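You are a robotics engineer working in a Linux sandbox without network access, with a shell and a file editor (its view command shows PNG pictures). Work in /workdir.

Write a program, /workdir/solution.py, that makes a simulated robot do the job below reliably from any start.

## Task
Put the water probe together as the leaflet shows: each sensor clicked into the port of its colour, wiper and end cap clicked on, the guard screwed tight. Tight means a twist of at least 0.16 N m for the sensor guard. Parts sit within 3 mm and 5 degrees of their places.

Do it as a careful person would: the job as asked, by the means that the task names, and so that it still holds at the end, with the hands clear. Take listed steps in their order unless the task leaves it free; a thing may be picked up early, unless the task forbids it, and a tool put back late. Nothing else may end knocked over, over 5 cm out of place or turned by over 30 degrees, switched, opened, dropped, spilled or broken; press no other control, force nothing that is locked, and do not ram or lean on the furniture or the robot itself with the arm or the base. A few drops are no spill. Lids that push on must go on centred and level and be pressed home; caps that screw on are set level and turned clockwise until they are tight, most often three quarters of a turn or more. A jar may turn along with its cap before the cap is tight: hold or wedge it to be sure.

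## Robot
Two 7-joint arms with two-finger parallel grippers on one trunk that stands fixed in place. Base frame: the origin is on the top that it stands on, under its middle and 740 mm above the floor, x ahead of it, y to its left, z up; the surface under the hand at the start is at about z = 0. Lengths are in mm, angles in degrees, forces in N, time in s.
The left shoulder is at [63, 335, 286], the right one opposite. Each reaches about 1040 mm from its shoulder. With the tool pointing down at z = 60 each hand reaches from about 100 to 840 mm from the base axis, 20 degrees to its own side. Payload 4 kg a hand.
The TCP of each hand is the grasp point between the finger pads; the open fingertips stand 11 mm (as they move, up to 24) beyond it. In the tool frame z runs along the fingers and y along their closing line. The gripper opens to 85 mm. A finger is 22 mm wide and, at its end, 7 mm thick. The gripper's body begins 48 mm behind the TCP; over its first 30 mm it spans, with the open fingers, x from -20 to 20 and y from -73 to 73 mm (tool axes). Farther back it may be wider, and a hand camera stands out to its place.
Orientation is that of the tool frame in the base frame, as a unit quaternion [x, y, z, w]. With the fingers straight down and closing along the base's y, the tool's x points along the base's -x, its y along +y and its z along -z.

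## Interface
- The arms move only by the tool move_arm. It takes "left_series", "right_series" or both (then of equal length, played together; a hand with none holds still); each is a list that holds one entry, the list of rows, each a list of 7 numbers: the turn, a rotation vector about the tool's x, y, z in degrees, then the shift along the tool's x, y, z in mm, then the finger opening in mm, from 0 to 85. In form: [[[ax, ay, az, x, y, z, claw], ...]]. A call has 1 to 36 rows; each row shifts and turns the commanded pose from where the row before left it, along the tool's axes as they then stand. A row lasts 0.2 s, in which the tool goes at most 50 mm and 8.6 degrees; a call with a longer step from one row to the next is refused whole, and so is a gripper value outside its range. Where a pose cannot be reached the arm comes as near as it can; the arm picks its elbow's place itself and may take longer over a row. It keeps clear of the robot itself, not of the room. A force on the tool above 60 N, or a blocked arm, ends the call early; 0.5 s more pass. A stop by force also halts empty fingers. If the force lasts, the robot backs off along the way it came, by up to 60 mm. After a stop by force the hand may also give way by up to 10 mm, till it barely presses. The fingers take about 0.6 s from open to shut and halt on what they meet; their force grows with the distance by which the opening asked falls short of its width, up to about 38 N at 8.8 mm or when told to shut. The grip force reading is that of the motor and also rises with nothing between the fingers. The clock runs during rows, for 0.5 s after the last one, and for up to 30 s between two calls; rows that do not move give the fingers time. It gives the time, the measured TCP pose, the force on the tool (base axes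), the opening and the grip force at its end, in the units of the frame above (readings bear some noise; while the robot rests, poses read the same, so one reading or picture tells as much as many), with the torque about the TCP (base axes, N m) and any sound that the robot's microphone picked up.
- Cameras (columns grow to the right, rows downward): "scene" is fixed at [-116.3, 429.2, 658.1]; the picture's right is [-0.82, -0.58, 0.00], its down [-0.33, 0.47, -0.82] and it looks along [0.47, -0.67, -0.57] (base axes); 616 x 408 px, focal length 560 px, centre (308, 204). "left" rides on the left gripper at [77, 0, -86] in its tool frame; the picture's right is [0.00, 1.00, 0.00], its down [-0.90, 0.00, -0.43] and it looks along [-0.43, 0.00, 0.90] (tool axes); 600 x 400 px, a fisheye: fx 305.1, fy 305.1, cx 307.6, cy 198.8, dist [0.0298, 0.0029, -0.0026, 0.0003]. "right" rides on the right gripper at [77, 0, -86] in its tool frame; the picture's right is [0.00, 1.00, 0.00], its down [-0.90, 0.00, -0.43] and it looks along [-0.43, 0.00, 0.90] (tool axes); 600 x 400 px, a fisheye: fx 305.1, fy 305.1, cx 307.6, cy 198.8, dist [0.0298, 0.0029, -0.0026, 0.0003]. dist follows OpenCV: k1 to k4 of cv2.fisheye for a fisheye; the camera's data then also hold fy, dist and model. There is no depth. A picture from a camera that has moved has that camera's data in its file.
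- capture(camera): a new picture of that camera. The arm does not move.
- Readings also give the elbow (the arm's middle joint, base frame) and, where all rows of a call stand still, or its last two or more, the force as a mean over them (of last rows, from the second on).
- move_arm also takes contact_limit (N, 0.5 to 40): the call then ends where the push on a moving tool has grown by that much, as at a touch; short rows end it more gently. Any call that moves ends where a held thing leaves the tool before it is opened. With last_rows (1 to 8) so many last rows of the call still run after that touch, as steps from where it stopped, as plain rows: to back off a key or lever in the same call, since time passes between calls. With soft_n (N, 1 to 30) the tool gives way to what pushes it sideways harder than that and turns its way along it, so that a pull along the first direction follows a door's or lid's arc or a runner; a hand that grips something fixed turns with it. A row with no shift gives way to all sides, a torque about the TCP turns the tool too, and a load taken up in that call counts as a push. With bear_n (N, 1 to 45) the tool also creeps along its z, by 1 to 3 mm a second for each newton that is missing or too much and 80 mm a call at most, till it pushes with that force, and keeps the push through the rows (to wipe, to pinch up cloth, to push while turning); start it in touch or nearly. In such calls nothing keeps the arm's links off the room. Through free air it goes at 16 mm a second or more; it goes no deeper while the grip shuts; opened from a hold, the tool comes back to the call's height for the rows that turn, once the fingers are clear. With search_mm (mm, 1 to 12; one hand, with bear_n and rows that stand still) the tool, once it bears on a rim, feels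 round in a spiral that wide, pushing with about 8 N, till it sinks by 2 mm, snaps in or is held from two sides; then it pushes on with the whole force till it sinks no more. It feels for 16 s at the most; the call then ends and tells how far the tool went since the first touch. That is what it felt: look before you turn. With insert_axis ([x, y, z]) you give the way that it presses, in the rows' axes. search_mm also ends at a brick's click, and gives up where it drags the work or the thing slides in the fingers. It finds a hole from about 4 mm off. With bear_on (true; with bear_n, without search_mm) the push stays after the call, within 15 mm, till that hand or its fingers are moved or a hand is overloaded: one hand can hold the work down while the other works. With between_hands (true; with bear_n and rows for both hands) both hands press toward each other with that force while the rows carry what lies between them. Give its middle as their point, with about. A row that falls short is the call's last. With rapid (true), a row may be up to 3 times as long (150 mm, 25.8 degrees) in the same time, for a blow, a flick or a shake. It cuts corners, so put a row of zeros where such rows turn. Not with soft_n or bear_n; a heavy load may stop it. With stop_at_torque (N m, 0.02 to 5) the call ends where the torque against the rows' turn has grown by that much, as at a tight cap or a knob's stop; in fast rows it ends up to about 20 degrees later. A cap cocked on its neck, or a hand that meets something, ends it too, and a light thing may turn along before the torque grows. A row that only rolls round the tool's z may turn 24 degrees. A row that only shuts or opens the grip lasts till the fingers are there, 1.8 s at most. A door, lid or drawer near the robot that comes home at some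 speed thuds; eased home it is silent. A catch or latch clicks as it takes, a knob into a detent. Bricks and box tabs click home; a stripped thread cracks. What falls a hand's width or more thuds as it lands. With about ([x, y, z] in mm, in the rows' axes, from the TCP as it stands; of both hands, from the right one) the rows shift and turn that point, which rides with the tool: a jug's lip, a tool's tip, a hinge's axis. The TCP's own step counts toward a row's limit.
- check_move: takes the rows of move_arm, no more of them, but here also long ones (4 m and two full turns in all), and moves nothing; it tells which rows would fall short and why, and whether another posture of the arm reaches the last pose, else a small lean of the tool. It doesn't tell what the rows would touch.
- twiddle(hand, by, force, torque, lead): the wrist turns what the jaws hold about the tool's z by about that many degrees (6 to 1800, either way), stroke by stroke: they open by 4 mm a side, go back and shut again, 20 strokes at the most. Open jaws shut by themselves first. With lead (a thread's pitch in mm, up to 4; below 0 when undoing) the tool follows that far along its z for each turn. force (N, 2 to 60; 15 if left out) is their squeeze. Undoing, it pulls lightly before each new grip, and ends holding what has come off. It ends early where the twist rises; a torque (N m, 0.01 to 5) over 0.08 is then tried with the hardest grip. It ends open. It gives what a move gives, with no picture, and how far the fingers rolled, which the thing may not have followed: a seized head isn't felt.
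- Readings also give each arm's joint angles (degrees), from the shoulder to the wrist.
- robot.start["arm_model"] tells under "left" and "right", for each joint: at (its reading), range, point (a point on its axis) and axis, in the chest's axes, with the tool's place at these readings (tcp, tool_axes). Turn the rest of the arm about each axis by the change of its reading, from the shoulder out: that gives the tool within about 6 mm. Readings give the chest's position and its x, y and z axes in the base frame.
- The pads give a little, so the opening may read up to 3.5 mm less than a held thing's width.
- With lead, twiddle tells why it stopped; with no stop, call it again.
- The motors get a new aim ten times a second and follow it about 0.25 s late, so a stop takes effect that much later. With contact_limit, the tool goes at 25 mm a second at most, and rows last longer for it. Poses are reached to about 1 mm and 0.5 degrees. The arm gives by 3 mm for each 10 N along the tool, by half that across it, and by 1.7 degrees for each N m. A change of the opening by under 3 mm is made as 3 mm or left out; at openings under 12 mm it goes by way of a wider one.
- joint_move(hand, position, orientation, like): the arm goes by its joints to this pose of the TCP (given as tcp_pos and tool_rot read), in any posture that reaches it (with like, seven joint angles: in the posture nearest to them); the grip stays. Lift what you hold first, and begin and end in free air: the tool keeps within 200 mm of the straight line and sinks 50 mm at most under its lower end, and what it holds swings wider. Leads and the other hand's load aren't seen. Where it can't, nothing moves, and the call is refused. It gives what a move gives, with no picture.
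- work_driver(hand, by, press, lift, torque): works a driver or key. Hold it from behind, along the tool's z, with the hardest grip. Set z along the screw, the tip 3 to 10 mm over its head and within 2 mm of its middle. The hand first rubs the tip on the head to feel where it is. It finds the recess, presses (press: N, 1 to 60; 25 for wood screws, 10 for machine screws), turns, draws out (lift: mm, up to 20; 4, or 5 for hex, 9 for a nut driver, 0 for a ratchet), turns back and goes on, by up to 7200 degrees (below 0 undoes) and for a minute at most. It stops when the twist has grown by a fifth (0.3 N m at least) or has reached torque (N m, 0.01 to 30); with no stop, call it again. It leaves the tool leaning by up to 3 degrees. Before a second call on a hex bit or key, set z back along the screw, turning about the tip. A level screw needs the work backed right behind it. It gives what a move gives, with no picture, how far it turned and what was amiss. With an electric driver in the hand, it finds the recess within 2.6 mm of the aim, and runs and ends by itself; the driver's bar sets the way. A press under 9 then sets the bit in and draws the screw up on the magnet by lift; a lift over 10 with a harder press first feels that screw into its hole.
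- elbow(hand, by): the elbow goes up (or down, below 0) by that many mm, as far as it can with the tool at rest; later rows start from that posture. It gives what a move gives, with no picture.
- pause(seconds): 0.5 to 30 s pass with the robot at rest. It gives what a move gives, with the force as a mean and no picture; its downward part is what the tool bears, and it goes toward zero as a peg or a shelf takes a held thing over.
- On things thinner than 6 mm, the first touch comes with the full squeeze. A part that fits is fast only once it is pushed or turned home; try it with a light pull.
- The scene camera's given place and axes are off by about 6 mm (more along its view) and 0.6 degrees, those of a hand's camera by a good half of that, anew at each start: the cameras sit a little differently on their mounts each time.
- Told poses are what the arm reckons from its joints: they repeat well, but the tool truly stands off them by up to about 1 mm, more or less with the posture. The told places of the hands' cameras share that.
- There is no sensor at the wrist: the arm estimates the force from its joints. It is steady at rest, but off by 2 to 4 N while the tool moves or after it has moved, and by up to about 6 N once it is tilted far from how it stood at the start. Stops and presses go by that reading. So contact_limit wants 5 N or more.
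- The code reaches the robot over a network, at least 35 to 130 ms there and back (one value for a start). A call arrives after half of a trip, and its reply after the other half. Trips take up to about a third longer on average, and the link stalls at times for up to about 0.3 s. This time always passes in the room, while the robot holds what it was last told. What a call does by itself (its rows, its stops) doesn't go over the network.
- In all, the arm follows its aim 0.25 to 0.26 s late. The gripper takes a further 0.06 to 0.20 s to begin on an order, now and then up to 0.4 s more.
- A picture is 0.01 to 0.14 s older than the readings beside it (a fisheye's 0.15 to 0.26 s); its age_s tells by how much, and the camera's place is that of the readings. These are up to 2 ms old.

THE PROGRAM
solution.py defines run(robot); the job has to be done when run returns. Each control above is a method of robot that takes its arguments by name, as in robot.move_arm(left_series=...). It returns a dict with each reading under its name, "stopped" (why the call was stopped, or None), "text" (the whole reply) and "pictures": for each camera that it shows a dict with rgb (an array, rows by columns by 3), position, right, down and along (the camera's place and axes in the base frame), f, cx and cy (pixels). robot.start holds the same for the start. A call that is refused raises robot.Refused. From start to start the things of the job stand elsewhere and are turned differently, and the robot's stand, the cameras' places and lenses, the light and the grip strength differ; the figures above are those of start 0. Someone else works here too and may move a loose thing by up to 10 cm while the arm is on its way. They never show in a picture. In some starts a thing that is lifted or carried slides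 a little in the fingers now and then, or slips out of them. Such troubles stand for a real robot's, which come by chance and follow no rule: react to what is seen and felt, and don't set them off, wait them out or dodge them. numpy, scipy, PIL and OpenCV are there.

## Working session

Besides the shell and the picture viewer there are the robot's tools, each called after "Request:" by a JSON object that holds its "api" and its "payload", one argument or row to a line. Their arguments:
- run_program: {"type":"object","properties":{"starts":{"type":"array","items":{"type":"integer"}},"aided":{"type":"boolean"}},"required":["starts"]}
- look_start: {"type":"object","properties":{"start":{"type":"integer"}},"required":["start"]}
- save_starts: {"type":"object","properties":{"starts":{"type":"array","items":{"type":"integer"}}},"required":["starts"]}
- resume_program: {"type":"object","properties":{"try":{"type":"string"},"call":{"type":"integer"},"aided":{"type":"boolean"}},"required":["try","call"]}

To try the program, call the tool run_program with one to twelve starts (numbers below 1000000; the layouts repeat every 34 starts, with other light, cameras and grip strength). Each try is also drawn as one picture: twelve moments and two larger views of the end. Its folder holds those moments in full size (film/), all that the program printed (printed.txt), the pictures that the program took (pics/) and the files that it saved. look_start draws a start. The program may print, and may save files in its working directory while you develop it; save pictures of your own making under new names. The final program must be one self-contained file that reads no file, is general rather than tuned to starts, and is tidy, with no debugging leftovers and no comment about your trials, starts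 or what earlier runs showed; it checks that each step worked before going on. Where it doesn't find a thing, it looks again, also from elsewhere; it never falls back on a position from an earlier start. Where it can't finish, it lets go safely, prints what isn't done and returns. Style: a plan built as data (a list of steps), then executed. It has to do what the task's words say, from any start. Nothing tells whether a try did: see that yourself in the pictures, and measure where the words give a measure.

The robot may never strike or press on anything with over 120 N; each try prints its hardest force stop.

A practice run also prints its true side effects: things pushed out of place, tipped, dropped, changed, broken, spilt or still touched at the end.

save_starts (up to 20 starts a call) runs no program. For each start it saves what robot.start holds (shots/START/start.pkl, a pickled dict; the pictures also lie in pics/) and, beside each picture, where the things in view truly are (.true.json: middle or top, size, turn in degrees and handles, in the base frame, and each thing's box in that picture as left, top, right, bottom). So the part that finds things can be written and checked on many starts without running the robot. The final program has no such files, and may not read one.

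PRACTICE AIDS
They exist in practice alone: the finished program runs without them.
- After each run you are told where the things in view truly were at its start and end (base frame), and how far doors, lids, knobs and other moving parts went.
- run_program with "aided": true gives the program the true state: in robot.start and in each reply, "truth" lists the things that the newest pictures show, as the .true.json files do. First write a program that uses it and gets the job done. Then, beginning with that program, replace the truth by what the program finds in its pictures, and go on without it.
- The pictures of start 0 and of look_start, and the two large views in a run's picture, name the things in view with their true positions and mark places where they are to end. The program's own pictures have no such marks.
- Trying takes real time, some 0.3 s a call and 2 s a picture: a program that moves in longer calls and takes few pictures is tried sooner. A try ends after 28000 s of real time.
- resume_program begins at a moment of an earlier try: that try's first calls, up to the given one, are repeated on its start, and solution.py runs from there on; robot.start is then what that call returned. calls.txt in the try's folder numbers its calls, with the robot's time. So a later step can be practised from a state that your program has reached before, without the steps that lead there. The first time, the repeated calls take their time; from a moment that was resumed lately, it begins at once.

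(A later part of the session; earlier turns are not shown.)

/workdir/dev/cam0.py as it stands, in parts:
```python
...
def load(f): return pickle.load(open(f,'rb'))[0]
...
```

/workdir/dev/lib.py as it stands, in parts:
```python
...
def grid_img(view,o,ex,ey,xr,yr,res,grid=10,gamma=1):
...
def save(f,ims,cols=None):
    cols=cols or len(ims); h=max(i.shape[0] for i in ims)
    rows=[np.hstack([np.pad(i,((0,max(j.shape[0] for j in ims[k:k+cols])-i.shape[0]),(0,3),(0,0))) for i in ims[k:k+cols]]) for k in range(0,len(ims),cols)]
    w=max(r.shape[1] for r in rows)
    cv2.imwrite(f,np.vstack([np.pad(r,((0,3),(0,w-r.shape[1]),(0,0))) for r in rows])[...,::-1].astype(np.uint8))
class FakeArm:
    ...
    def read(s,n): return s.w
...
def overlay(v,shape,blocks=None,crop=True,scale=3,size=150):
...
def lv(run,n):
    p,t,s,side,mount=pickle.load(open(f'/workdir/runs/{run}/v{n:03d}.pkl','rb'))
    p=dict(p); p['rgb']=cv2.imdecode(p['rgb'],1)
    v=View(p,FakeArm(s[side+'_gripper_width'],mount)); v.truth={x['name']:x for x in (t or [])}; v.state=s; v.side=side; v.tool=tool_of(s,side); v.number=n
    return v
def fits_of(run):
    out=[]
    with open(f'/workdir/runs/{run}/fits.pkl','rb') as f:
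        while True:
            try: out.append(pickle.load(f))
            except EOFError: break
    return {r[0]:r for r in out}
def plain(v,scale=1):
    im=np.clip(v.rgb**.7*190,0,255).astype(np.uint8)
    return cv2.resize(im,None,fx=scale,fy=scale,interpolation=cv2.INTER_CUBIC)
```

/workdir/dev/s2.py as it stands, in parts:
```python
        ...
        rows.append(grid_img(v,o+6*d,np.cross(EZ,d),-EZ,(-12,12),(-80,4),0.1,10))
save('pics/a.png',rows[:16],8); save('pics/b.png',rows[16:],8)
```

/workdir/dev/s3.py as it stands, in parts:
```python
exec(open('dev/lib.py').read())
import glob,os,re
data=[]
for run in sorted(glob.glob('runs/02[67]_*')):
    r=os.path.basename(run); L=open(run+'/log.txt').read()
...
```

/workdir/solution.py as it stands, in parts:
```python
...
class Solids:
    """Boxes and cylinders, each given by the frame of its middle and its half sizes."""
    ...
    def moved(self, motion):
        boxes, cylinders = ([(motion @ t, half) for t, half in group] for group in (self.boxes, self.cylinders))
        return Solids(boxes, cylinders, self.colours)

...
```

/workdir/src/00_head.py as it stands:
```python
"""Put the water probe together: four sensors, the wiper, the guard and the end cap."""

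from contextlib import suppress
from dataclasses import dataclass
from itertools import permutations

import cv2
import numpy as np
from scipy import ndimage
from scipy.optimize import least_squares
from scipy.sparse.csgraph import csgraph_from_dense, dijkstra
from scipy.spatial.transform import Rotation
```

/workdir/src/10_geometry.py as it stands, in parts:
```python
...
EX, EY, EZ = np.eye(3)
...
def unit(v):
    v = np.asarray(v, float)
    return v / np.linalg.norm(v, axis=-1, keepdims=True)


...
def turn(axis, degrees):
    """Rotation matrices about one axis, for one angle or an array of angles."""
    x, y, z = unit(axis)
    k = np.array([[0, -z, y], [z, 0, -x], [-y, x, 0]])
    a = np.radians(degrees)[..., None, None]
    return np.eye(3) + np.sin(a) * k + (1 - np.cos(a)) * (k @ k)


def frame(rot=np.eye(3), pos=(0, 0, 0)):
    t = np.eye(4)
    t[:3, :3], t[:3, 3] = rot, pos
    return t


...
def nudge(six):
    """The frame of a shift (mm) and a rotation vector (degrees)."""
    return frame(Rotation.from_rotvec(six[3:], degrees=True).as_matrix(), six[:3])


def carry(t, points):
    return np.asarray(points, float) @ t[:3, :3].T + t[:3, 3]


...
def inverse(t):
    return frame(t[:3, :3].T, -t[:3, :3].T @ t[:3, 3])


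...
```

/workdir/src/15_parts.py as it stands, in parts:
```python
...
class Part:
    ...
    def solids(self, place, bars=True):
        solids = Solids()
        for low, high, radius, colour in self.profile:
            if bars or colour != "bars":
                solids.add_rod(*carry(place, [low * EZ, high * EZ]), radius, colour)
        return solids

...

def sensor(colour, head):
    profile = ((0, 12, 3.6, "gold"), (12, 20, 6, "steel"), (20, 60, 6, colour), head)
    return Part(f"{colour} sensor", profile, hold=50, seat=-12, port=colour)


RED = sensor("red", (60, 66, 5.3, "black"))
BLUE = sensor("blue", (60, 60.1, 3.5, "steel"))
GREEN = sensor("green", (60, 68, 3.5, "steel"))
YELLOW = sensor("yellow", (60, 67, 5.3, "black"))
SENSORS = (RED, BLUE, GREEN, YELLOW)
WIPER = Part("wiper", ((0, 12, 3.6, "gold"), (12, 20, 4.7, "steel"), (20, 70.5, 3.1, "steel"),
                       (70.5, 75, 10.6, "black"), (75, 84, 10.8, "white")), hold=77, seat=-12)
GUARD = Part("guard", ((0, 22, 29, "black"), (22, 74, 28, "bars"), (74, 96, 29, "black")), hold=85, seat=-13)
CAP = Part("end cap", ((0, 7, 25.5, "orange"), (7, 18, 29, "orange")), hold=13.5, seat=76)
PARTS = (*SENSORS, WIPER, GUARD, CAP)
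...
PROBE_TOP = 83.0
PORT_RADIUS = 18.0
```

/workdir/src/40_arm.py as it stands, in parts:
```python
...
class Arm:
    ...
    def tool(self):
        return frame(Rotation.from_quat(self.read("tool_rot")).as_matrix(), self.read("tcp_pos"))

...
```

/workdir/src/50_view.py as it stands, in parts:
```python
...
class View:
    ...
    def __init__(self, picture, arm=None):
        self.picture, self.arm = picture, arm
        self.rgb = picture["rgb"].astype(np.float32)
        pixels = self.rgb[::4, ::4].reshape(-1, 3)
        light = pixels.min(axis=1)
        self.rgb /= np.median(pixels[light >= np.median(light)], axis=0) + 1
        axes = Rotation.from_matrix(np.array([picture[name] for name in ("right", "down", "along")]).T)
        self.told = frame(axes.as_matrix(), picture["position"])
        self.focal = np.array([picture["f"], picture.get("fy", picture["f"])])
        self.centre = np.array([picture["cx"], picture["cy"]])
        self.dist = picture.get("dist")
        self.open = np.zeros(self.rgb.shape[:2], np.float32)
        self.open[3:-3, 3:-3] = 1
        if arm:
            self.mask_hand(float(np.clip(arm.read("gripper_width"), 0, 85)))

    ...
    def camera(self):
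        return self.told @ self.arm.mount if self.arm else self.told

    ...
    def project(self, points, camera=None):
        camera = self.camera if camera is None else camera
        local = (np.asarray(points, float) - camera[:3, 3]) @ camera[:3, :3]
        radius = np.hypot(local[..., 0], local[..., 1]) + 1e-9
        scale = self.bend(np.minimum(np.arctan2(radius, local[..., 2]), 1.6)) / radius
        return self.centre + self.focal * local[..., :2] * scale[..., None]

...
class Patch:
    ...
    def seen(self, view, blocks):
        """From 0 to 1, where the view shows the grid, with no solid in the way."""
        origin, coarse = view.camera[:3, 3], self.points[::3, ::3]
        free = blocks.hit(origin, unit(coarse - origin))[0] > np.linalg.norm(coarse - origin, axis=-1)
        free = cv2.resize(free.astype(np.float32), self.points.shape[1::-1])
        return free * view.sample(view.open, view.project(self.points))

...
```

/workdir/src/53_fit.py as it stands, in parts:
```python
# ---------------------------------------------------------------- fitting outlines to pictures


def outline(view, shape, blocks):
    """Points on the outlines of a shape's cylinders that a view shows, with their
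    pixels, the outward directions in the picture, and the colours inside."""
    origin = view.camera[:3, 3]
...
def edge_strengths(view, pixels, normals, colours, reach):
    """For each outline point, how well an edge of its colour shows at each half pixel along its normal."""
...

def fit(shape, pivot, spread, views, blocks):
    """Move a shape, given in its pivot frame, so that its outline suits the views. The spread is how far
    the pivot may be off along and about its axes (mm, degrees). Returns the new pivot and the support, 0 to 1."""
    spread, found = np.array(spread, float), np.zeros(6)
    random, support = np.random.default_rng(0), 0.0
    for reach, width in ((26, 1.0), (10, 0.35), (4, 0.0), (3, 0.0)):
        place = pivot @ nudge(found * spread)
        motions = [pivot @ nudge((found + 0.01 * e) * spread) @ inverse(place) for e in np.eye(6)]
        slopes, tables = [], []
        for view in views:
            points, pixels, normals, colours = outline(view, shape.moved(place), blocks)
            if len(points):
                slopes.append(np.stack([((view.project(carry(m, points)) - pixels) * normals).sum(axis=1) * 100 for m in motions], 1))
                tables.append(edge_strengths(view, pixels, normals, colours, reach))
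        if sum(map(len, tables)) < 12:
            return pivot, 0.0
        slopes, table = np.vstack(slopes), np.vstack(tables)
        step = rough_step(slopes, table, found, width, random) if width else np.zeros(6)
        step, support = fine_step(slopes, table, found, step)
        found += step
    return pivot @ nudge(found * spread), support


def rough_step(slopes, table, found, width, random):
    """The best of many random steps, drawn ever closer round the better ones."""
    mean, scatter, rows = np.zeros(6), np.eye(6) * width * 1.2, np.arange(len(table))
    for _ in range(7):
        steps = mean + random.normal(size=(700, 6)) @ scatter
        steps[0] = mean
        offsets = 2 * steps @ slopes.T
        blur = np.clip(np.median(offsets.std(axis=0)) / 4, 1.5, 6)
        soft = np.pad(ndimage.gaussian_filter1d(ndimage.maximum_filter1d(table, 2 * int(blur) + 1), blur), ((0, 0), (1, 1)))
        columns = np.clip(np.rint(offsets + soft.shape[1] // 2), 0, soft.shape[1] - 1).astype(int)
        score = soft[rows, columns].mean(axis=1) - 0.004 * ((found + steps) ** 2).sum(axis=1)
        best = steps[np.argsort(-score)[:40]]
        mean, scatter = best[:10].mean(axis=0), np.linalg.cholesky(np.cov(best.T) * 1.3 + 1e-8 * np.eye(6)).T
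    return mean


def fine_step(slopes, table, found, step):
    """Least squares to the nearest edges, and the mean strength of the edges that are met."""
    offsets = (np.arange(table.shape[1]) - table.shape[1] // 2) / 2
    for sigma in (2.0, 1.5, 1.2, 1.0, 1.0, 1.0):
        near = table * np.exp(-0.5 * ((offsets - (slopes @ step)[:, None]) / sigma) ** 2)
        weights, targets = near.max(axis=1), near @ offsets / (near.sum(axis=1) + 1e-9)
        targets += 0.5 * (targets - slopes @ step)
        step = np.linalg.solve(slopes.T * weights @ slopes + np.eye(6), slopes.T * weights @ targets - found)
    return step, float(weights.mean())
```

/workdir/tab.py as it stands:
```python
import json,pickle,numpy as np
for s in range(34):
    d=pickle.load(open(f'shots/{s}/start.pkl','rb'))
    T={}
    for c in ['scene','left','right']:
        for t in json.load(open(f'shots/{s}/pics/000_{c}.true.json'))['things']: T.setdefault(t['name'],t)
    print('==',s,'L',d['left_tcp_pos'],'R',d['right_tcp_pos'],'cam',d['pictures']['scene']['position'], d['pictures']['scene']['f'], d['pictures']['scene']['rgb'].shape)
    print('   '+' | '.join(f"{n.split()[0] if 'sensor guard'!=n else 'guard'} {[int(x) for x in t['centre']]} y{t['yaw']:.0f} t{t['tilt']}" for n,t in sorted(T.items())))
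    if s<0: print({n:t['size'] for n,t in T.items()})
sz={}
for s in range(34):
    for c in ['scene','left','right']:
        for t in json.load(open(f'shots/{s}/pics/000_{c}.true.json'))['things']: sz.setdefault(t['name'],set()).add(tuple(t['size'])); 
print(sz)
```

```bash
cd /workdir; for s in 5 8; do awk '/STEP click in the wiper/{c++} c==1' runs/027_start$s/log.txt | grep '>>' | cut -c1-170; grep -h "wiper" -m1 <(python - <<E
import json
for c in ('left','right','scene'):
    for t in json.load(open(f'/workdir/shots/$s/pics/000_{c}.true.json'))['things']: print(t)
E
); done; awk '/STEP click in the blue/{c++} c==2' runs/027_start3/log.txt | grep '>>' | cut -c1-170 | tail -4; python tab.py | head -40
```

```text
>> STEP click in the wiper [cpu 103]
>> fit99 rest wiper s=0.51 c[309.9 293.1  13.6] tilt 85.0 head -73.8 foot moved [ 0.8  0.  -1.8] err [-0.1  0.1 -2.4] T84/24 v[54, 55]
>> SETBACK there is no way to grip the wiper [cpu 105]
{'name': 'wiper', 'centre': [305.0, 291.0, 16.0], 'size': [22.0, 22.0, 84.0], 'yaw': 102.0, 'tilt': 84, 'foot_top_z': [1.0, 31.0], 'box': [42, 51, 92, 85]}
>> STEP click in the wiper [cpu 98]
>> fit72 rest wiper s=0.52 c[275.9 302.   13.5] tilt 84.4 head -42.4 foot moved [ 0.4 -1.  -2.8] err [ 0.9 -0.  -2.5] T84/-160 v[45, 46]
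>> SETBACK there is no way to grip the wiper [cpu 100]
{'name': 'wiper', 'centre': [275.0, 302.0, 16.0], 'size': [22.0, 22.0, 84.0], 'yaw': -159.0, 'tilt': 84, 'foot_top_z': [-1.0, 33.0], 'box': [81, -21, 126, 39]}
>> fit91 rest blue sensor s=0.41 c[255.6   1.8  11.3] tilt 95.3 head 100.3 foot moved [2.6 2.1 4.1] err [-1.4 -1.2 -2.7] T90/-170 v[44, 43, 45, 46]
>> fit92 rest blue sensor s=0.37 c[253.6  27.1  28.1] tilt 0.9 head 75.6 foot moved [ 0.7 -0.1 -9.9] err [-3.4 24.1 14.1] T90/-170 v[44, 43, 45, 46]
>> fit93 rest blue sensor s=0.48 c[255.8   2.9  15.6] tilt 90.0 head 99.8 foot moved [-0.   0.9  1.6] err [-1.2 -0.1  1.6] T90/-170 v[47, 48]
>> SETBACK there is no way to grip the blue sensor [cpu 102]
== 0 L [457.8, 41.8, 385.7] R [431.0, -384.2, 323.0] cam [-116.3  429.2  658.1] 560.5 (408, 616, 3)
   blue [212, -20, 40] y-90 t0 | end [334, -281, 17] y177 t0 | green [212, 25, 44] y-90 t0 | grey [287, -170, 11] y-90 t0 | probe [272, -170, 46] y-90 t0 | red [212, -110, 43] y-90 t0 | guard [221, -260, 37] y149 t90 | water [498, -81, 143] y-89 t0 | wiper [254, 17, 16] y-178 t84 | yellow [212, -65, 44] y-90 t0
== 1 L [444.2, 571.2, 329.1] R [374.7, 34.5, 325.2] cam [-116.   145.2  993.7] 560.5 (408, 616, 3)
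   blue [212, 380, 40] y-90 t0 | end [343, 101, 17] y135 t0 | green [212, 425, 44] y-90 t0 | grey [287, 230, 11] y-90 t0 | probe [272, 230, 46] y-90 t0 | red [212, 290, 43] y-90 t0 | guard [215, -1, 37] y-90 t89 | water [493, 222, 143] y-93 t0 | wiper [302, 352, 16] y93 t84 | yellow [212, 335, 44] y-90 t0
== 2 L [389.2, 576.0, 306.8] R [374.6, 36.2, 314.2] cam [ -59.2 -297.4  756.1] 484.1 (408, 616, 3)
   blue [162, 330, 40] y-90 t0 | end [273, 40, 17] y63 t0 | green [162, 375, 44] y-90 t0 | grey [237, 180, 11] y-90 t0 | probe [222, 180, 46] y-90 t0 | red [162, 240, 43] y-90 t0 | guard [175, 60, 37] y-178 t90 | water [440, 271, 143] y-94 t0 | wiper [235, 317, 16] y109 t84 | yellow [162, 285, 44] y-90 t0
== 3 L [453.0, 78.1, 339.0] R [480.5, -437.6, 298.0] cam [-45.3 406.6 761.8] 469.0 (408, 616, 3)
   blue [212, -20, 40] y-90 t0 | end [376, -205, 17] y-86 t0 | green [212, 25, 44] y-90 t0 | grey [287, -170, 11] y-90 t0 | probe [272, -170, 46] y-90 t0 | red [212, -110, 43] y-90 t0 | guard [230, -321, 37] y151 t90 | water [499, -164, 143] y-91 t0 | wiper [182, 79, 12] y143 t77 | yellow [212, -65, 44] y-90 t0
== 4 L [427.9, 458.3, 381.7] R [373.5, -43.5, 298.5] cam [ -39.9  287.2 1048.3] 510.3 (408, 616, 3)
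   blue [212, 180, 40] y-90 t0 | end [366, -158, 17] y165 t0 | green [212, 225, 44] y-90 t0 | grey [287, 30, 11] y-90 t0 | probe [272, 30, 46] y-90 t0 | red [212, 90, 43] y-90 t0 | guard [171, -188, 35] y180 t83 | water [502, -74, 143] y-91 t0 | wiper [295, 259, 12] y137 t92 | yellow [212, 135, 44] y-90 t0
== 5 L [413.2, 628.9, 298.0] R [369.2, 71.8, 366.3] cam [-18.7 128.2 999.2] 560.5 (408, 616, 3)
   blue [212, 380, 40] y-90 t0 | end [358, 61, 17] y125 t0 | green [212, 425, 44] y-90 t0 | grey [287, 230, 11] y-90 t0 | probe [272, 230, 46] y-90 t0 | red [212, 290, 43] y-90 t0 | guard [212, 88, 37] y121 t90 | water [500, 180, 143] y-92 t0 | wiper [305, 291, 16] y102 t84 | yellow [212, 335, 44] y-90 t0
== 6 L [473.6, 551.4, 312.6] R [375.4, 24.0, 345.5] cam [-250.2  242.3 1336.7] 560.5 (408, 616, 3)
   blue [212, 180, 40] y-90 t0 | end [365, 74, 17] y110 t0 | green [212, 225, 44] y-90 t0 | grey [287, 30, 11] y-90 t0 | probe [272, 30, 46] y-90 t0 | red [212, 90, 43] y-90 t0 | guard [206, -54, 37] y171 t90 | water [498, 54, 143] y-90 t0 | wiper [310, 158, 16] y109 t84 | yellow [212, 135, 44] y-90 t0
== 7 L [385.0, 494.3, 306.1] R [372.0, 54.2, 256.0] cam [ 46.9 190.5 984.2] 503.1 (408, 616, 3)
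   blue [212, 280, 40] y-90 t0 | end [357, 78, 17] y-147 t0 | green [212, 325, 44] y-90 t0 | grey [287, 130, 11] y-90 t0 | probe [272, 130, 46] y-90 t0 | red [212, 190, 43] y-90 t0 | guard [241, 21, 37] y-146 t90 | water [493, 170, 143] y-89 t0 | wiper [321, 219, 16] y-17 t84 | yellow [212, 235, 44] y-90 t0
== 8 L [455.6, 577.2, 322.1] R [373.7, 47.4, 278.4] cam [ -44.5 -292.3  706.5] 548.4 (408, 616, 3)
   blue [212, 380, 40] y-90 t0 | end [363, 101, 17] y5 t0 | green [212, 425, 44] y-90 t0 | grey [287, 230, 11] y-90 t0 | probe [272, 230, 46] y-90 t0 | red [212, 290, 43] y-90 t0 | guard [254, 151, 37] y-120 t90 | water [494, 218, 143] y-90 t0 | wiper [275, 302, 16] y-159 t84 | yellow [212, 335, 44] y-90 t0
== 9 L [400.0, 523.0, 329.1] R [376.2, 9.8, 366.7] cam [ 17.9 -11.3 978.2] 498.9 (408, 616, 3)
   blue [212, 280, 40] y-90 t0 | end [325, 235, 17] y151 t0 | green [212, 325, 44] y-90 t0 | grey [287, 130, 11] y-90 t0 | probe [272, 130, 46] y-90 t0 | red [212, 190, 43] y-90 t0 | guard [263, 36, 37] y-150 t90 | water [488, 114, 143] y-91 t0 | wiper [260, 394, 12] y-20 t92 | yellow [212, 235, 44] y-90 t0
== 10 L [457.7, 38.7, 385.9] R [443.5, -408.6, 357.2] cam [ 11.4  78.7 960. ] 393.9 (408, 616, 3)
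   blue [212, -20, 40] y-90 t0 | end [324, -258, 17] y-81 t0 | green [212, 25, 44] y-90 t0 | probe [272, -170, 46] y-90 t0 | red [212, -110, 43] y-90 t0 | guard [260, -425, 35] y-90 t83 | water [498, -165, 143] y-92 t0 | wiper [307, 75, 12] y-13 t78 | yellow [212, -65, 44] y-90 t0
== 11 L [459.4, -11.1, 372.3] R [369.8, -510.5, 375.1] cam [-122.3   73.7 1283.8] 560.5 (408, 616, 3)
   blue [212, -20, 40] y-90 t0 | end [363, -231, 17] y-32 t0 | green [212, 25, 44] y-90 t0 | grey [287, -170, 11] y-90 t0 | probe [272, -170, 46] y-90 t0 | red [212, -110, 43] y-90 t0 | guard [300, -385, 37] y-130 t90 | water [494, -170, 143] y-90 t0 | wiper [261, -233, 16] y-143 t84 | yellow [212, -65, 44] y-90 t0
== 12 L [453.8, 72.2, 385.9] R [345.6, -302.4, 378.4] cam [-73.  -94.8 966.9] 459.6 (408, 616, 3)
   blue [212, -20, 40] y-90 t0 | end [359, -207, 17] y160 t0 | green [212, 25, 44] y-90 t0 | grey [287, -170, 11] y-90 t0 | probe [272, -170, 46] y-90 t0 | red [212, -110, 43] y-90 t0 | guard [207, -334, 37] y180 t90 | water [499, -188, 143] y-90 t0 | wiper [244, 68, 12] y44 t92 | yellow [212, -65, 44] y-90 t0
== 13 L [388.9, 586.3, 298.6] R [376.2, 3.8, 313.3] cam [ -20.9  162.3 1017.9] 560.5 (408, 616, 3)
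   blue [212, 280, 40] y-90 t0 | end [347, 73, 17] y-79 t0 | green [212, 325, 44] y-90 t0 | grey [287, 130, 11] y-90 t0 | probe [272, 130, 46] y-90 t0 | red [212, 190, 43] y-90 t0 | guard [279, 230, 37] y-97 t90 | water [498, 146, 143] y-90 t0 | wiper [303, 333, 16] y165 t84 | yellow [212, 235, 44] y-90 t0
== 14 L [391.7, 480.3, 321.9] R [375.9, 21.4, 293.2] cam [ -86.9  220.6 1010.4] 548.8 (408, 616, 3)
   blue [212, 180, 40] y-90 t0 | end [360, 103, 17] y150 t0 | green [212, 225, 44] y-90 t0 | grey [287, 30, 11] y-90 t0 | probe [272, 30, 46] y-90 t0 | red [212, 90, 43] y-90 t0 | guard [195, -148, 37] y-180 t89 | water [494, 30, 143] y-90 t0 | wiper [298, 265, 13] y66 t78 | yellow [212, 135, 44] y-90 t0
== 15 L [459.5, -15.4, 386.4] R [344.9, -524.1, 361.7] cam [ 48.6  30.7 971.4] 377.7 (408, 616, 3)
   blue [212, -20, 40] y-90 t0 | end [353, -293, 17] y142 t0 | green [212, 25, 44] y-90 t0 | grey [287, -170, 11] y-90 t0 | probe [272, -170, 46] y-90 t0 | red [212, -110, 43] y-90 t0 | guard [318, -401, 37] y-90 t89 | water [493, -196, 143] y-92 t0 | wiper [187, -225, 12] y177 t78 | yellow [212, -65, 44] y-90 t0
== 16 L [379.6, 579.6, 381.6] R [373.4, 46.7, 322.3] cam [ -68.3  208.3 1037.9] 560.5 (408, 616, 3)
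   blue [212, 280, 40] y-90 t0 | end [348, 224, 17] y110 t0 | green [212, 325, 44] y-90 t0 | grey [287, 130, 11] y-90 t0 | probe [272, 130, 46] y-90 t0 | red [212, 190, 43] y-90 t0 | guard [184, -71, 37] y180 t81 | water [496, 196, 143] y-93 t0 | wiper [297, 75, 16] y-121 t84 | yellow [212, 235, 44] y-90 t0
== 17 L [477.4, 555.8, 277.2] R [375.5, 24.2, 348.7] cam [-103.8  -36.4 1296.3] 560.5 (408, 616, 3)
   blue [212, 380, 40] y-90 t0 | end [323, 61, 17] y46 t0 | green [212, 425, 44] y-90 t0 | grey [287, 230, 11] y-90 t0 | probe [272, 230, 46] y-90 t0 | red [212, 290, 43] y-90 t0 | guard [206, 48, 37] y180 t90 | water [486, 222, 143] y-87 t0 | wiper [295, 390, 16] y127 t84 | yellow [212, 335, 44] y-90 t0
== 18 L [412.5, 497.1, 316.0] R [452.4, 81.7, 313.0] cam [ 14.5 147.  946.2] 560.5 (408, 616, 3)
   blue [212, 380, 40] y-90 t0 | end [368, 93, 17] y172 t0 | green [212, 425, 44] y-90 t0 | grey [287, 230, 11] y-90 t0 | probe [272, 230, 46] y-90 t0 | red [212, 290, 43] y-90 t0 | guard [307, 309, 37] y-162 t90 | water [494, 230, 143] y-90 t0 | wiper [296, 410, 16] y83 t84 | yellow [212, 335, 44] y-90 t0
== 19 L [441.6, 447.5, 344.8] R [375.5, -20.9, 311.6] cam [ -97.1 -354.2  865.6] 427.0 (408, 616, 3)
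   blue [212, 180, 40] y-90 t0 | end [349, 67, 17] y-92 t0 | green [212, 225, 44] y-90 t0 | grey [287, 30, 11] y-90 t0 | probe [272, 30, 46] y-90 t0 | red [212, 90, 43] y-90 t0 | guard [205, -145, 37] y173 t90 | water [488, 14, 143] y-91 t0 | wiper [284, 89, 16] y133 t84 | yellow [212, 135, 44] y-90 t0
```

```bash
cd /workdir; cat > dev/s5.py <<'E'
exec(open('dev/lib.py').read())
ims=[]
import glob,os
L=[]
for run in sorted(glob.glob('runs/02[67]_*')):
    r=os.path.basename(run)
    if not os.path.exists(run+'/fits.pkl'): continue
    for n,f in fits_of(r).items():
        if f[1]=='probe': L.append((f[5],r,f))
L.sort(key=lambda l:l[0]); seen=set()
for s,r,f in L:
    key=(r,len(f[7][0]))
    if key in seen: continue
    seen.add(key)
    v=lv(r,f[6][0]); sh=Solids(cylinders=f[7][0],colours=f[7][1])
    im=overlay(v,sh,scale=4,size=190); cv2.putText(im,f'{r[4:]} {s:.2f}',(3,15),0,.6,(255,255,0),2); ims.append(im)
    if len(ims)==15: break
save('pics/a.png',ims,5)
E
python dev/s5.py
```

```text
(no output)
```

View /workdir/pics/a.png

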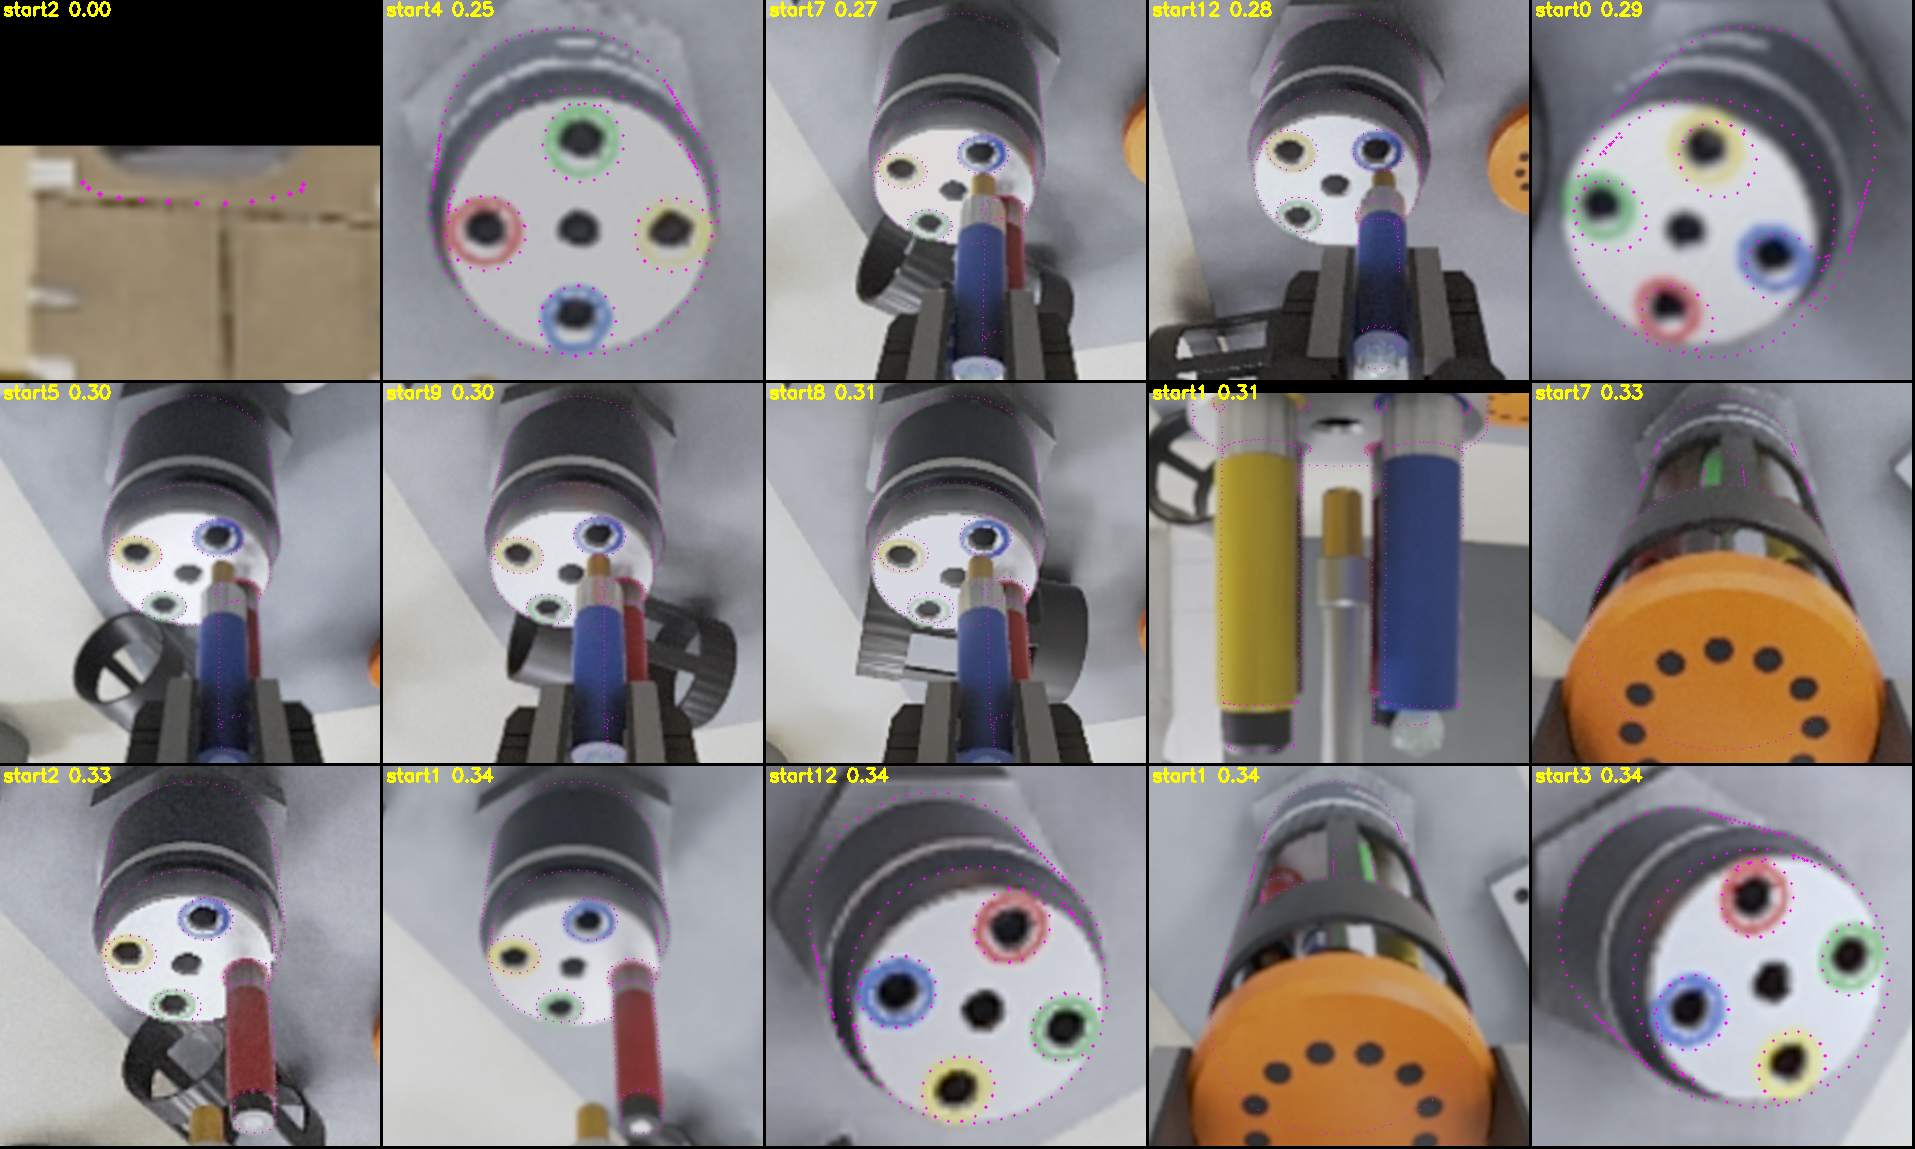

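```bash
cd /workdir; cat > dev/s2.py <<'E'
exec(open('dev/lib.py').read())
M=pickle.load(open('dev/mounts.pkl','rb'))
rows=[]
def one(r,n,name,rad,half,L,res):
    v=lv(r,n); v.arm.mount=M[(r,v.side)]; T=v.truth[name]; print(r,n,T); o=np.array([*T['centre'][:2],T['centre'][2]-T['size'][2]/2])
    d=unit((v.camera[:3,3]-o)*(1,1,0)); v.picture['rgb']=plain(v)
    rows.append(grid_img(v,o+rad*d,np.cross(EZ,d),-EZ,(-half,half),(-L,6),res,10))
for r,n in (('026_start1',51),('027_start2',75),('027_start7',88)): one(r,n,'wiper',0,15,92,.13)
for r,n in (('026_start1',58),('027_start2',124)): one(r,n,'sensor guard',29,38,104,.14)
one('026_start1',70,'end cap',29,38,40,.2)
v=lv('027_start4',5); v.arm.mount=M[('027_start4',v.side)]; v.picture['rgb']=plain(v)
rows.append(grid_img(v,(272,30,83.2),EX,EY,(-30,30),(-30,30),.1,5))
v=lv('027_start7',31); v.arm.mount=M[('027_start7',v.side)]; v.picture['rgb']=plain(v)
rows.append(grid_img(v,(272,130,83.2),EX,EY,(-30,30),(-30,30),.1,5))
save('pics/a.png',rows,5)
E
python dev/s2.py
```

```text
026_start1 51 {'name': 'wiper', 'centre': [270.0, 228.0, 192.0], 'size': [22.0, 22.0, 84.0], 'yaw': 78.0, 'tilt': 2, 'foot_top_z': [150.0, 235.0]}
027_start2 75 {'name': 'wiper', 'centre': [223.0, 180.0, 192.0], 'size': [22.0, 22.0, 84.0], 'yaw': -64.0, 'tilt': 1, 'foot_top_z': [150.0, 235.0]}
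027_start7 88 {'name': 'wiper', 'centre': [270.0, 132.0, 191.0], 'size': [22.0, 22.0, 84.0], 'yaw': -64.0, 'tilt': 1, 'foot_top_z': [149.0, 233.0]}
026_start1 58 {'name': 'sensor guard', 'centre': [271.0, 230.0, 216.0], 'size': [58.0, 58.0, 96.0], 'yaw': 59.0, 'tilt': 1, 'foot_top_z': [167.0, 265.0]}
027_start2 124 {'name': 'sensor guard', 'centre': [222.0, 182.0, 216.0], 'size': [58.0, 58.0, 96.0], 'yaw': -40.0, 'tilt': 1, 'foot_top_z': [168.0, 265.0]}
026_start1 70 {'name': 'end cap', 'centre': [272.0, 235.0, 194.0], 'size': [58.0, 58.0, 18.0], 'yaw': 163.0, 'tilt': 0, 'foot_top_z': [185.0, 204.0]}
```

View /workdir/pics/a.png

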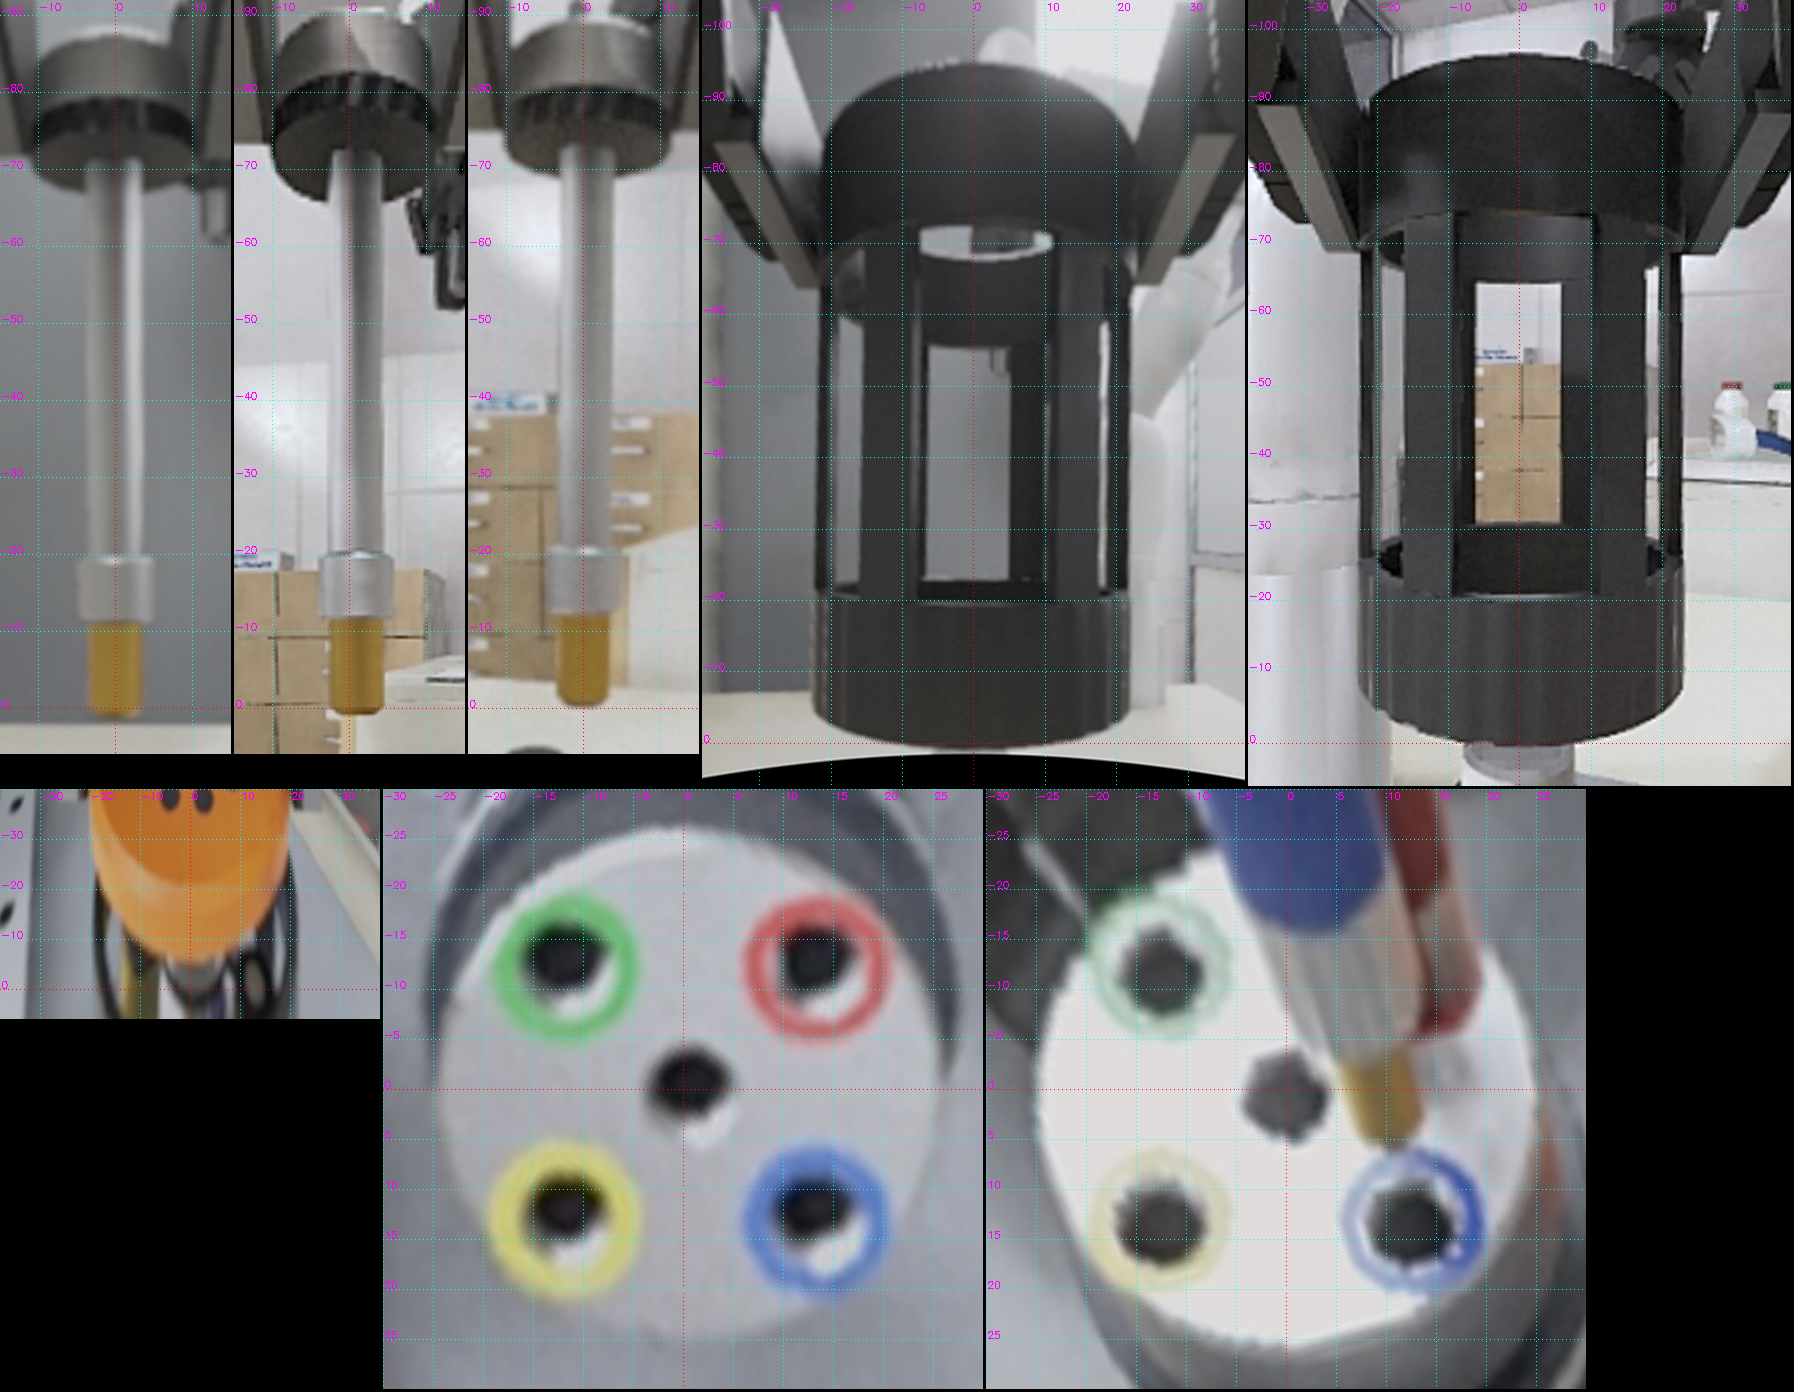

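```bash
cd /workdir; cp -r src src_v1; python - <<'E'
import re
def sub(f,a,b):
    s=open(f).read(); assert a in s,(f,a); open(f,'w').write(s.replace(a,b))
f='src/15_parts.py'
sub(f,'((0, 12, 3.6, "gold"), (12, 20, 6, "steel"), (20, 60, 6, colour), head)','((0, PLUG, 3.4, "gold"), (PLUG, 22, 5.9, "steel"), (22, 60, 5.9, colour), *head)')
sub(f,'def sensor(colour, head):','def sensor(colour, *head):')
sub(f,'hold=50, seat=-12, port','hold=50, seat=-PLUG, port')
sub(f,'BLUE = sensor("blue", (60, 60.1, 3.5, "steel"))','BLUE = sensor("blue")')
sub(f,'(60, 68, 3.5, "steel")','(60, 68, 3.1, "steel")')
sub(f,'(60, 67, 5.3, "black")','(60, 65.5, 5.3, "black"), (65.5, 67, 4.2, "steel")')
sub(f,'((0, 12, 3.6, "gold"), (12, 20, 4.7, "steel"), (20, 70.5, 3.1, "steel"),','((0, PLUG, 3.4, "gold"), (PLUG, 20, 4.8, "steel"), (20, 70.5, 3.2, "steel"),')
sub(f,'hold=77, seat=-12)','hold=77, seat=-PLUG)')
sub(f,'(0, 22, 29, "black"), (22, 74, 28, "bars")','(0, 20, 29, "black"), (20, 74, 28, "bars")')
sub(f,'''the kit

''','''the kit

PLUG = 12.0     # the length of a plug

''')
sub(f,'PORT_RADIUS = 18.0','PORT_RADIUS = 17.9')
sub('src/50_view.py','np.array([picture["cx"], picture["cy"]])','np.array([picture["cx"], picture["cy"]]) - 0.5')
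f='src/53_fit.py'
s=open(f).read()
a=s.index('def fit(shape'); b=s.index('def rough_step')
s=s[:a]+'''def fit(shape, pivot, spread, views, blocks):
    """Move a shape, given in its pivot frame, so that its outline suits the views. The spread is how far
    the pivot may be off along and about its axes (mm, degrees). Returns the new pivot and the support, 0 to 1.
    A seventh unknown widens the outline, as blur does, so that it is not taken for nearness."""
    spread, found = np.array(spread, float), np.zeros(7)
    random, support = np.random.default_rng(0), 0.0
    for reach, width in ((26, 1.0), (10, 0.35), (4, 0.0), (3, 0.0)):
        place = pivot @ nudge(found[:6] * spread)
        motions = [pivot @ nudge((found[:6] + 0.01 * e) * spread) @ inverse(place) for e in np.eye(6)]
        slopes, tables = [], []
        for view in views:
            points, pixels, normals, colours = outline(view, shape.moved(place), blocks)
            if len(points):
                shifts = [((view.project(carry(motion, points)) - pixels) * normals).sum(axis=1) for motion in motions]
                slopes.append(np.stack([*np.multiply(shifts, 100), np.full(len(points), BLUR)], 1))
                tables.append(edge_strengths(view, pixels + BLUR * found[6] * normals, normals, colours, reach))
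        if sum(map(len, tables)) < 12:
            return pivot, 0.0
        slopes, table = np.vstack(slopes), np.vstack(tables)
        step = rough_step(slopes, table, found, width, random) if width else np.zeros(7)
        step, support = fine_step(slopes, table, found, step, WORTH * len(tables))
        found += step
    return pivot @ nudge(found[:6] * spread), support


'''+s[b:]
s=s.replace('np.zeros(6), np.eye(6) * width * 1.2','np.zeros(7), np.eye(7) * width * 1.2').replace('size=(700, 6)','size=(700, 7)').replace('1e-8 * np.eye(6)','1e-8 * np.eye(7)')
s=s.replace('def fine_step(slopes, table, found, step):','def fine_step(slopes, table, found, step, worth):')
s=s.replace("""        step = np.linalg.solve(slopes.T * weights @ slopes + np.eye(6), slopes.T * weights @ targets - found)""","""        pulls = slopes.T * weights * worth / max(weights.sum(), worth)
        step = np.linalg.solve(pulls @ slopes + np.eye(7), pulls @ targets - found)""")
s=s.replace('''to pictures

''','''to pictures

BLUR = 0.5      # how far, in pixels, edges may seem to lie outside an outline
WORTH = 20      # as how many independent points the outline in one picture counts

''',1)
open(f,'w').write(s)
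E
cat > dev/e1.py <<'E'
# replay held / approach fits for upright sensors with truth as the prior
exec(open('dev/lib.py').read())
import glob,os,re
np.set_printoptions(precision=2)
M=pickle.load(open('dev/mounts.pkl','rb'))
P={p.name:p for p in PARTS}
items=[]
for run in sorted(glob.glob('runs/02[67]_*')):
    r=os.path.basename(run)
    if not os.path.exists(run+'/fits.pkl'): continue
    cnt={}
    for n,f in fits_of(r).items():
        if f[1]=='held' and 'sensor' in f[2]:
            k=f[6][0]
            if k in cnt.setdefault(f[2],[]) or len(cnt[f[2]])>=2: continue
            cnt[f[2]].append(k); v=lv(r,k); v.arm.mount=M[(r,v.side)]@nudge([0,0,0,.094,-.094,0])
            T=v.truth[f[2]]
            if T['tilt']<=1: items.append((r,k,v,P[f[2]],frame(pos=(*T['centre'][:2],T['centre'][2]-T['size'][2]/2))))
print(len(items))
for BLUR,WORTH in ((0.01,1000),(0.5,1000),(0.5,20),(1,20),(1,8)):
  for spread in ((0.5,0.5,0.5,0.6,0.8,0),(1.2,0.6,5,1,6,0)):
    E=[]
    for r,k,v,p,pl in items:
        y=unit(v.tool[:3,1]*(1,1,0)); R=np.array([np.cross(y,EZ),y,EZ]).T
        if R[:,0]@(v.camera[:3,3]-pl[:3,3])<0: R=R@turn(EZ,180.)
        piv=frame(R,pl[:3,3]+p.hold*EZ); loc=frame(pos=-p.hold*EZ)
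        q,s=fit(p.solids(loc),piv,spread,[v],Solids())
        d=inverse(piv@loc)@q@loc; E.append([*d[:3,3],np.degrees(d[0,2]),np.degrees(d[1,2]),s])
    E=np.array(E); print(BLUR,WORTH,spread[2],'mean',E.mean(0),'std',E.std(0),'max',np.abs(E).max(0))
E
python dev/e1.py
```

```text
49
0.01 1000 0.5 mean [-0.03  0.04  0.3  -0.05 -0.08  0.52] std [0.71 0.65 0.33 0.6  0.32 0.1 ] max [2.09 1.45 1.02 1.56 0.71 0.67]
0.01 1000 5 mean [ 0.75  0.03  1.54 -0.02 -0.06  0.54] std [1.72 0.66 1.9  2.09 0.41 0.09] max [8.43 1.44 8.73 9.25 1.09 0.67]
0.5 1000 0.5 mean [-0.19  0.03  0.27  0.07 -0.07  0.53] std [0.71 0.65 0.32 0.62 0.32 0.1 ] max [2.12 1.44 0.91 1.57 0.71 0.67]
0.5 1000 5 mean [ 0.28  0.05  1.26  0.27 -0.12  0.54] std [1.41 0.67 1.71 1.7  0.43 0.08] max [6.37 1.46 8.43 7.13 1.14 0.67]
0.5 20 0.5 mean [-0.16  0.02  0.23 -0.   -0.05  0.53] std [0.61 0.65 0.31 0.49 0.28 0.1 ] max [1.69 1.59 0.84 1.12 0.66 0.66]
0.5 20 5 mean [ 0.23  0.04  1.08  0.07 -0.1   0.54] std [1.38 0.69 1.74 1.62 0.38 0.08] max [6.34 1.58 8.4  7.11 0.97 0.67]
1 20 0.5 mean [-0.18  0.02  0.23  0.01 -0.05  0.53] std [0.61 0.65 0.31 0.49 0.28 0.1 ] max [1.69 1.59 0.84 1.12 0.66 0.66]
1 20 5 mean [ 0.11  0.04  1.01  0.16 -0.09  0.54] std [1.46 0.68 1.78 1.69 0.37 0.08] max [6.39 1.57 8.46 7.14 0.94 0.67]
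1 8 0.5 mean [-0.15  0.01  0.18 -0.01 -0.02  0.52] std [0.46 0.6  0.26 0.34 0.25 0.1 ] max [1.57 1.55 0.66 0.89 0.53 0.65]
1 8 5 mean [ 0.07  0.03  0.88  0.04 -0.06  0.53] std [1.38 0.67 1.78 1.58 0.36 0.08] max [6.17 1.67 8.37 6.94 0.73 0.67]
```

```bash
cd /workdir; python - <<'E'
s=open('dev/e1.py').read()
s=s.replace("for BLUR,WORTH in ((0.01,1000),(0.5,1000),(0.5,20),(1,20),(1,8)):","ims=[]\nfor BLUR,WORTH in ((0.7,12),):").replace("((0.5,0.5,0.5,0.6,0.8,0),(1.2,0.6,5,1,6,0))","((1.2,0.6,5,1,6,0),)")
s=s.replace("    E=np.array(E)","""        if abs(d[0,3])>1.6 or abs(d[2,3])>2.6 or s<.4: print(r,k,p.name,np.array(E[-1])); ims.append(overlay(v,p.solids(q@loc),scale=5,size=190))
    E=np.array(E)""")
open('dev/e1b.py','w').write(s+"save('pics/a.png',ims[:10],5)\n")
E
python dev/e1b.py
```

```text
49
026_start1 36 green sensor [-2.05 -1.5  -0.65  2.3   0.44  0.63]
026_start1 37 green sensor [ 6.28 -0.44  8.39 -7.05  0.33  0.27]
026_start1 45 yellow sensor [ 1.61 -0.9   0.26 -1.46  0.59  0.51]
027_start2 30 blue sensor [-1.76 -1.45  0.18  2.24  0.38  0.57]
027_start5 46 green sensor [ 4.63  0.52  7.67 -5.34 -0.34  0.26]
027_start8 37 green sensor [ 0.12  0.77  5.04 -0.25 -0.84  0.31]
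027_start9 31 blue sensor [-1.88 -0.32  1.44  2.33 -0.05  0.53]
0.7 12 5 mean [ 0.16  0.04  0.97  0.01 -0.07  0.53] std [1.36 0.68 1.75 1.57 0.36 0.08] max [6.28 1.65 8.39 7.05 0.84 0.67]
```

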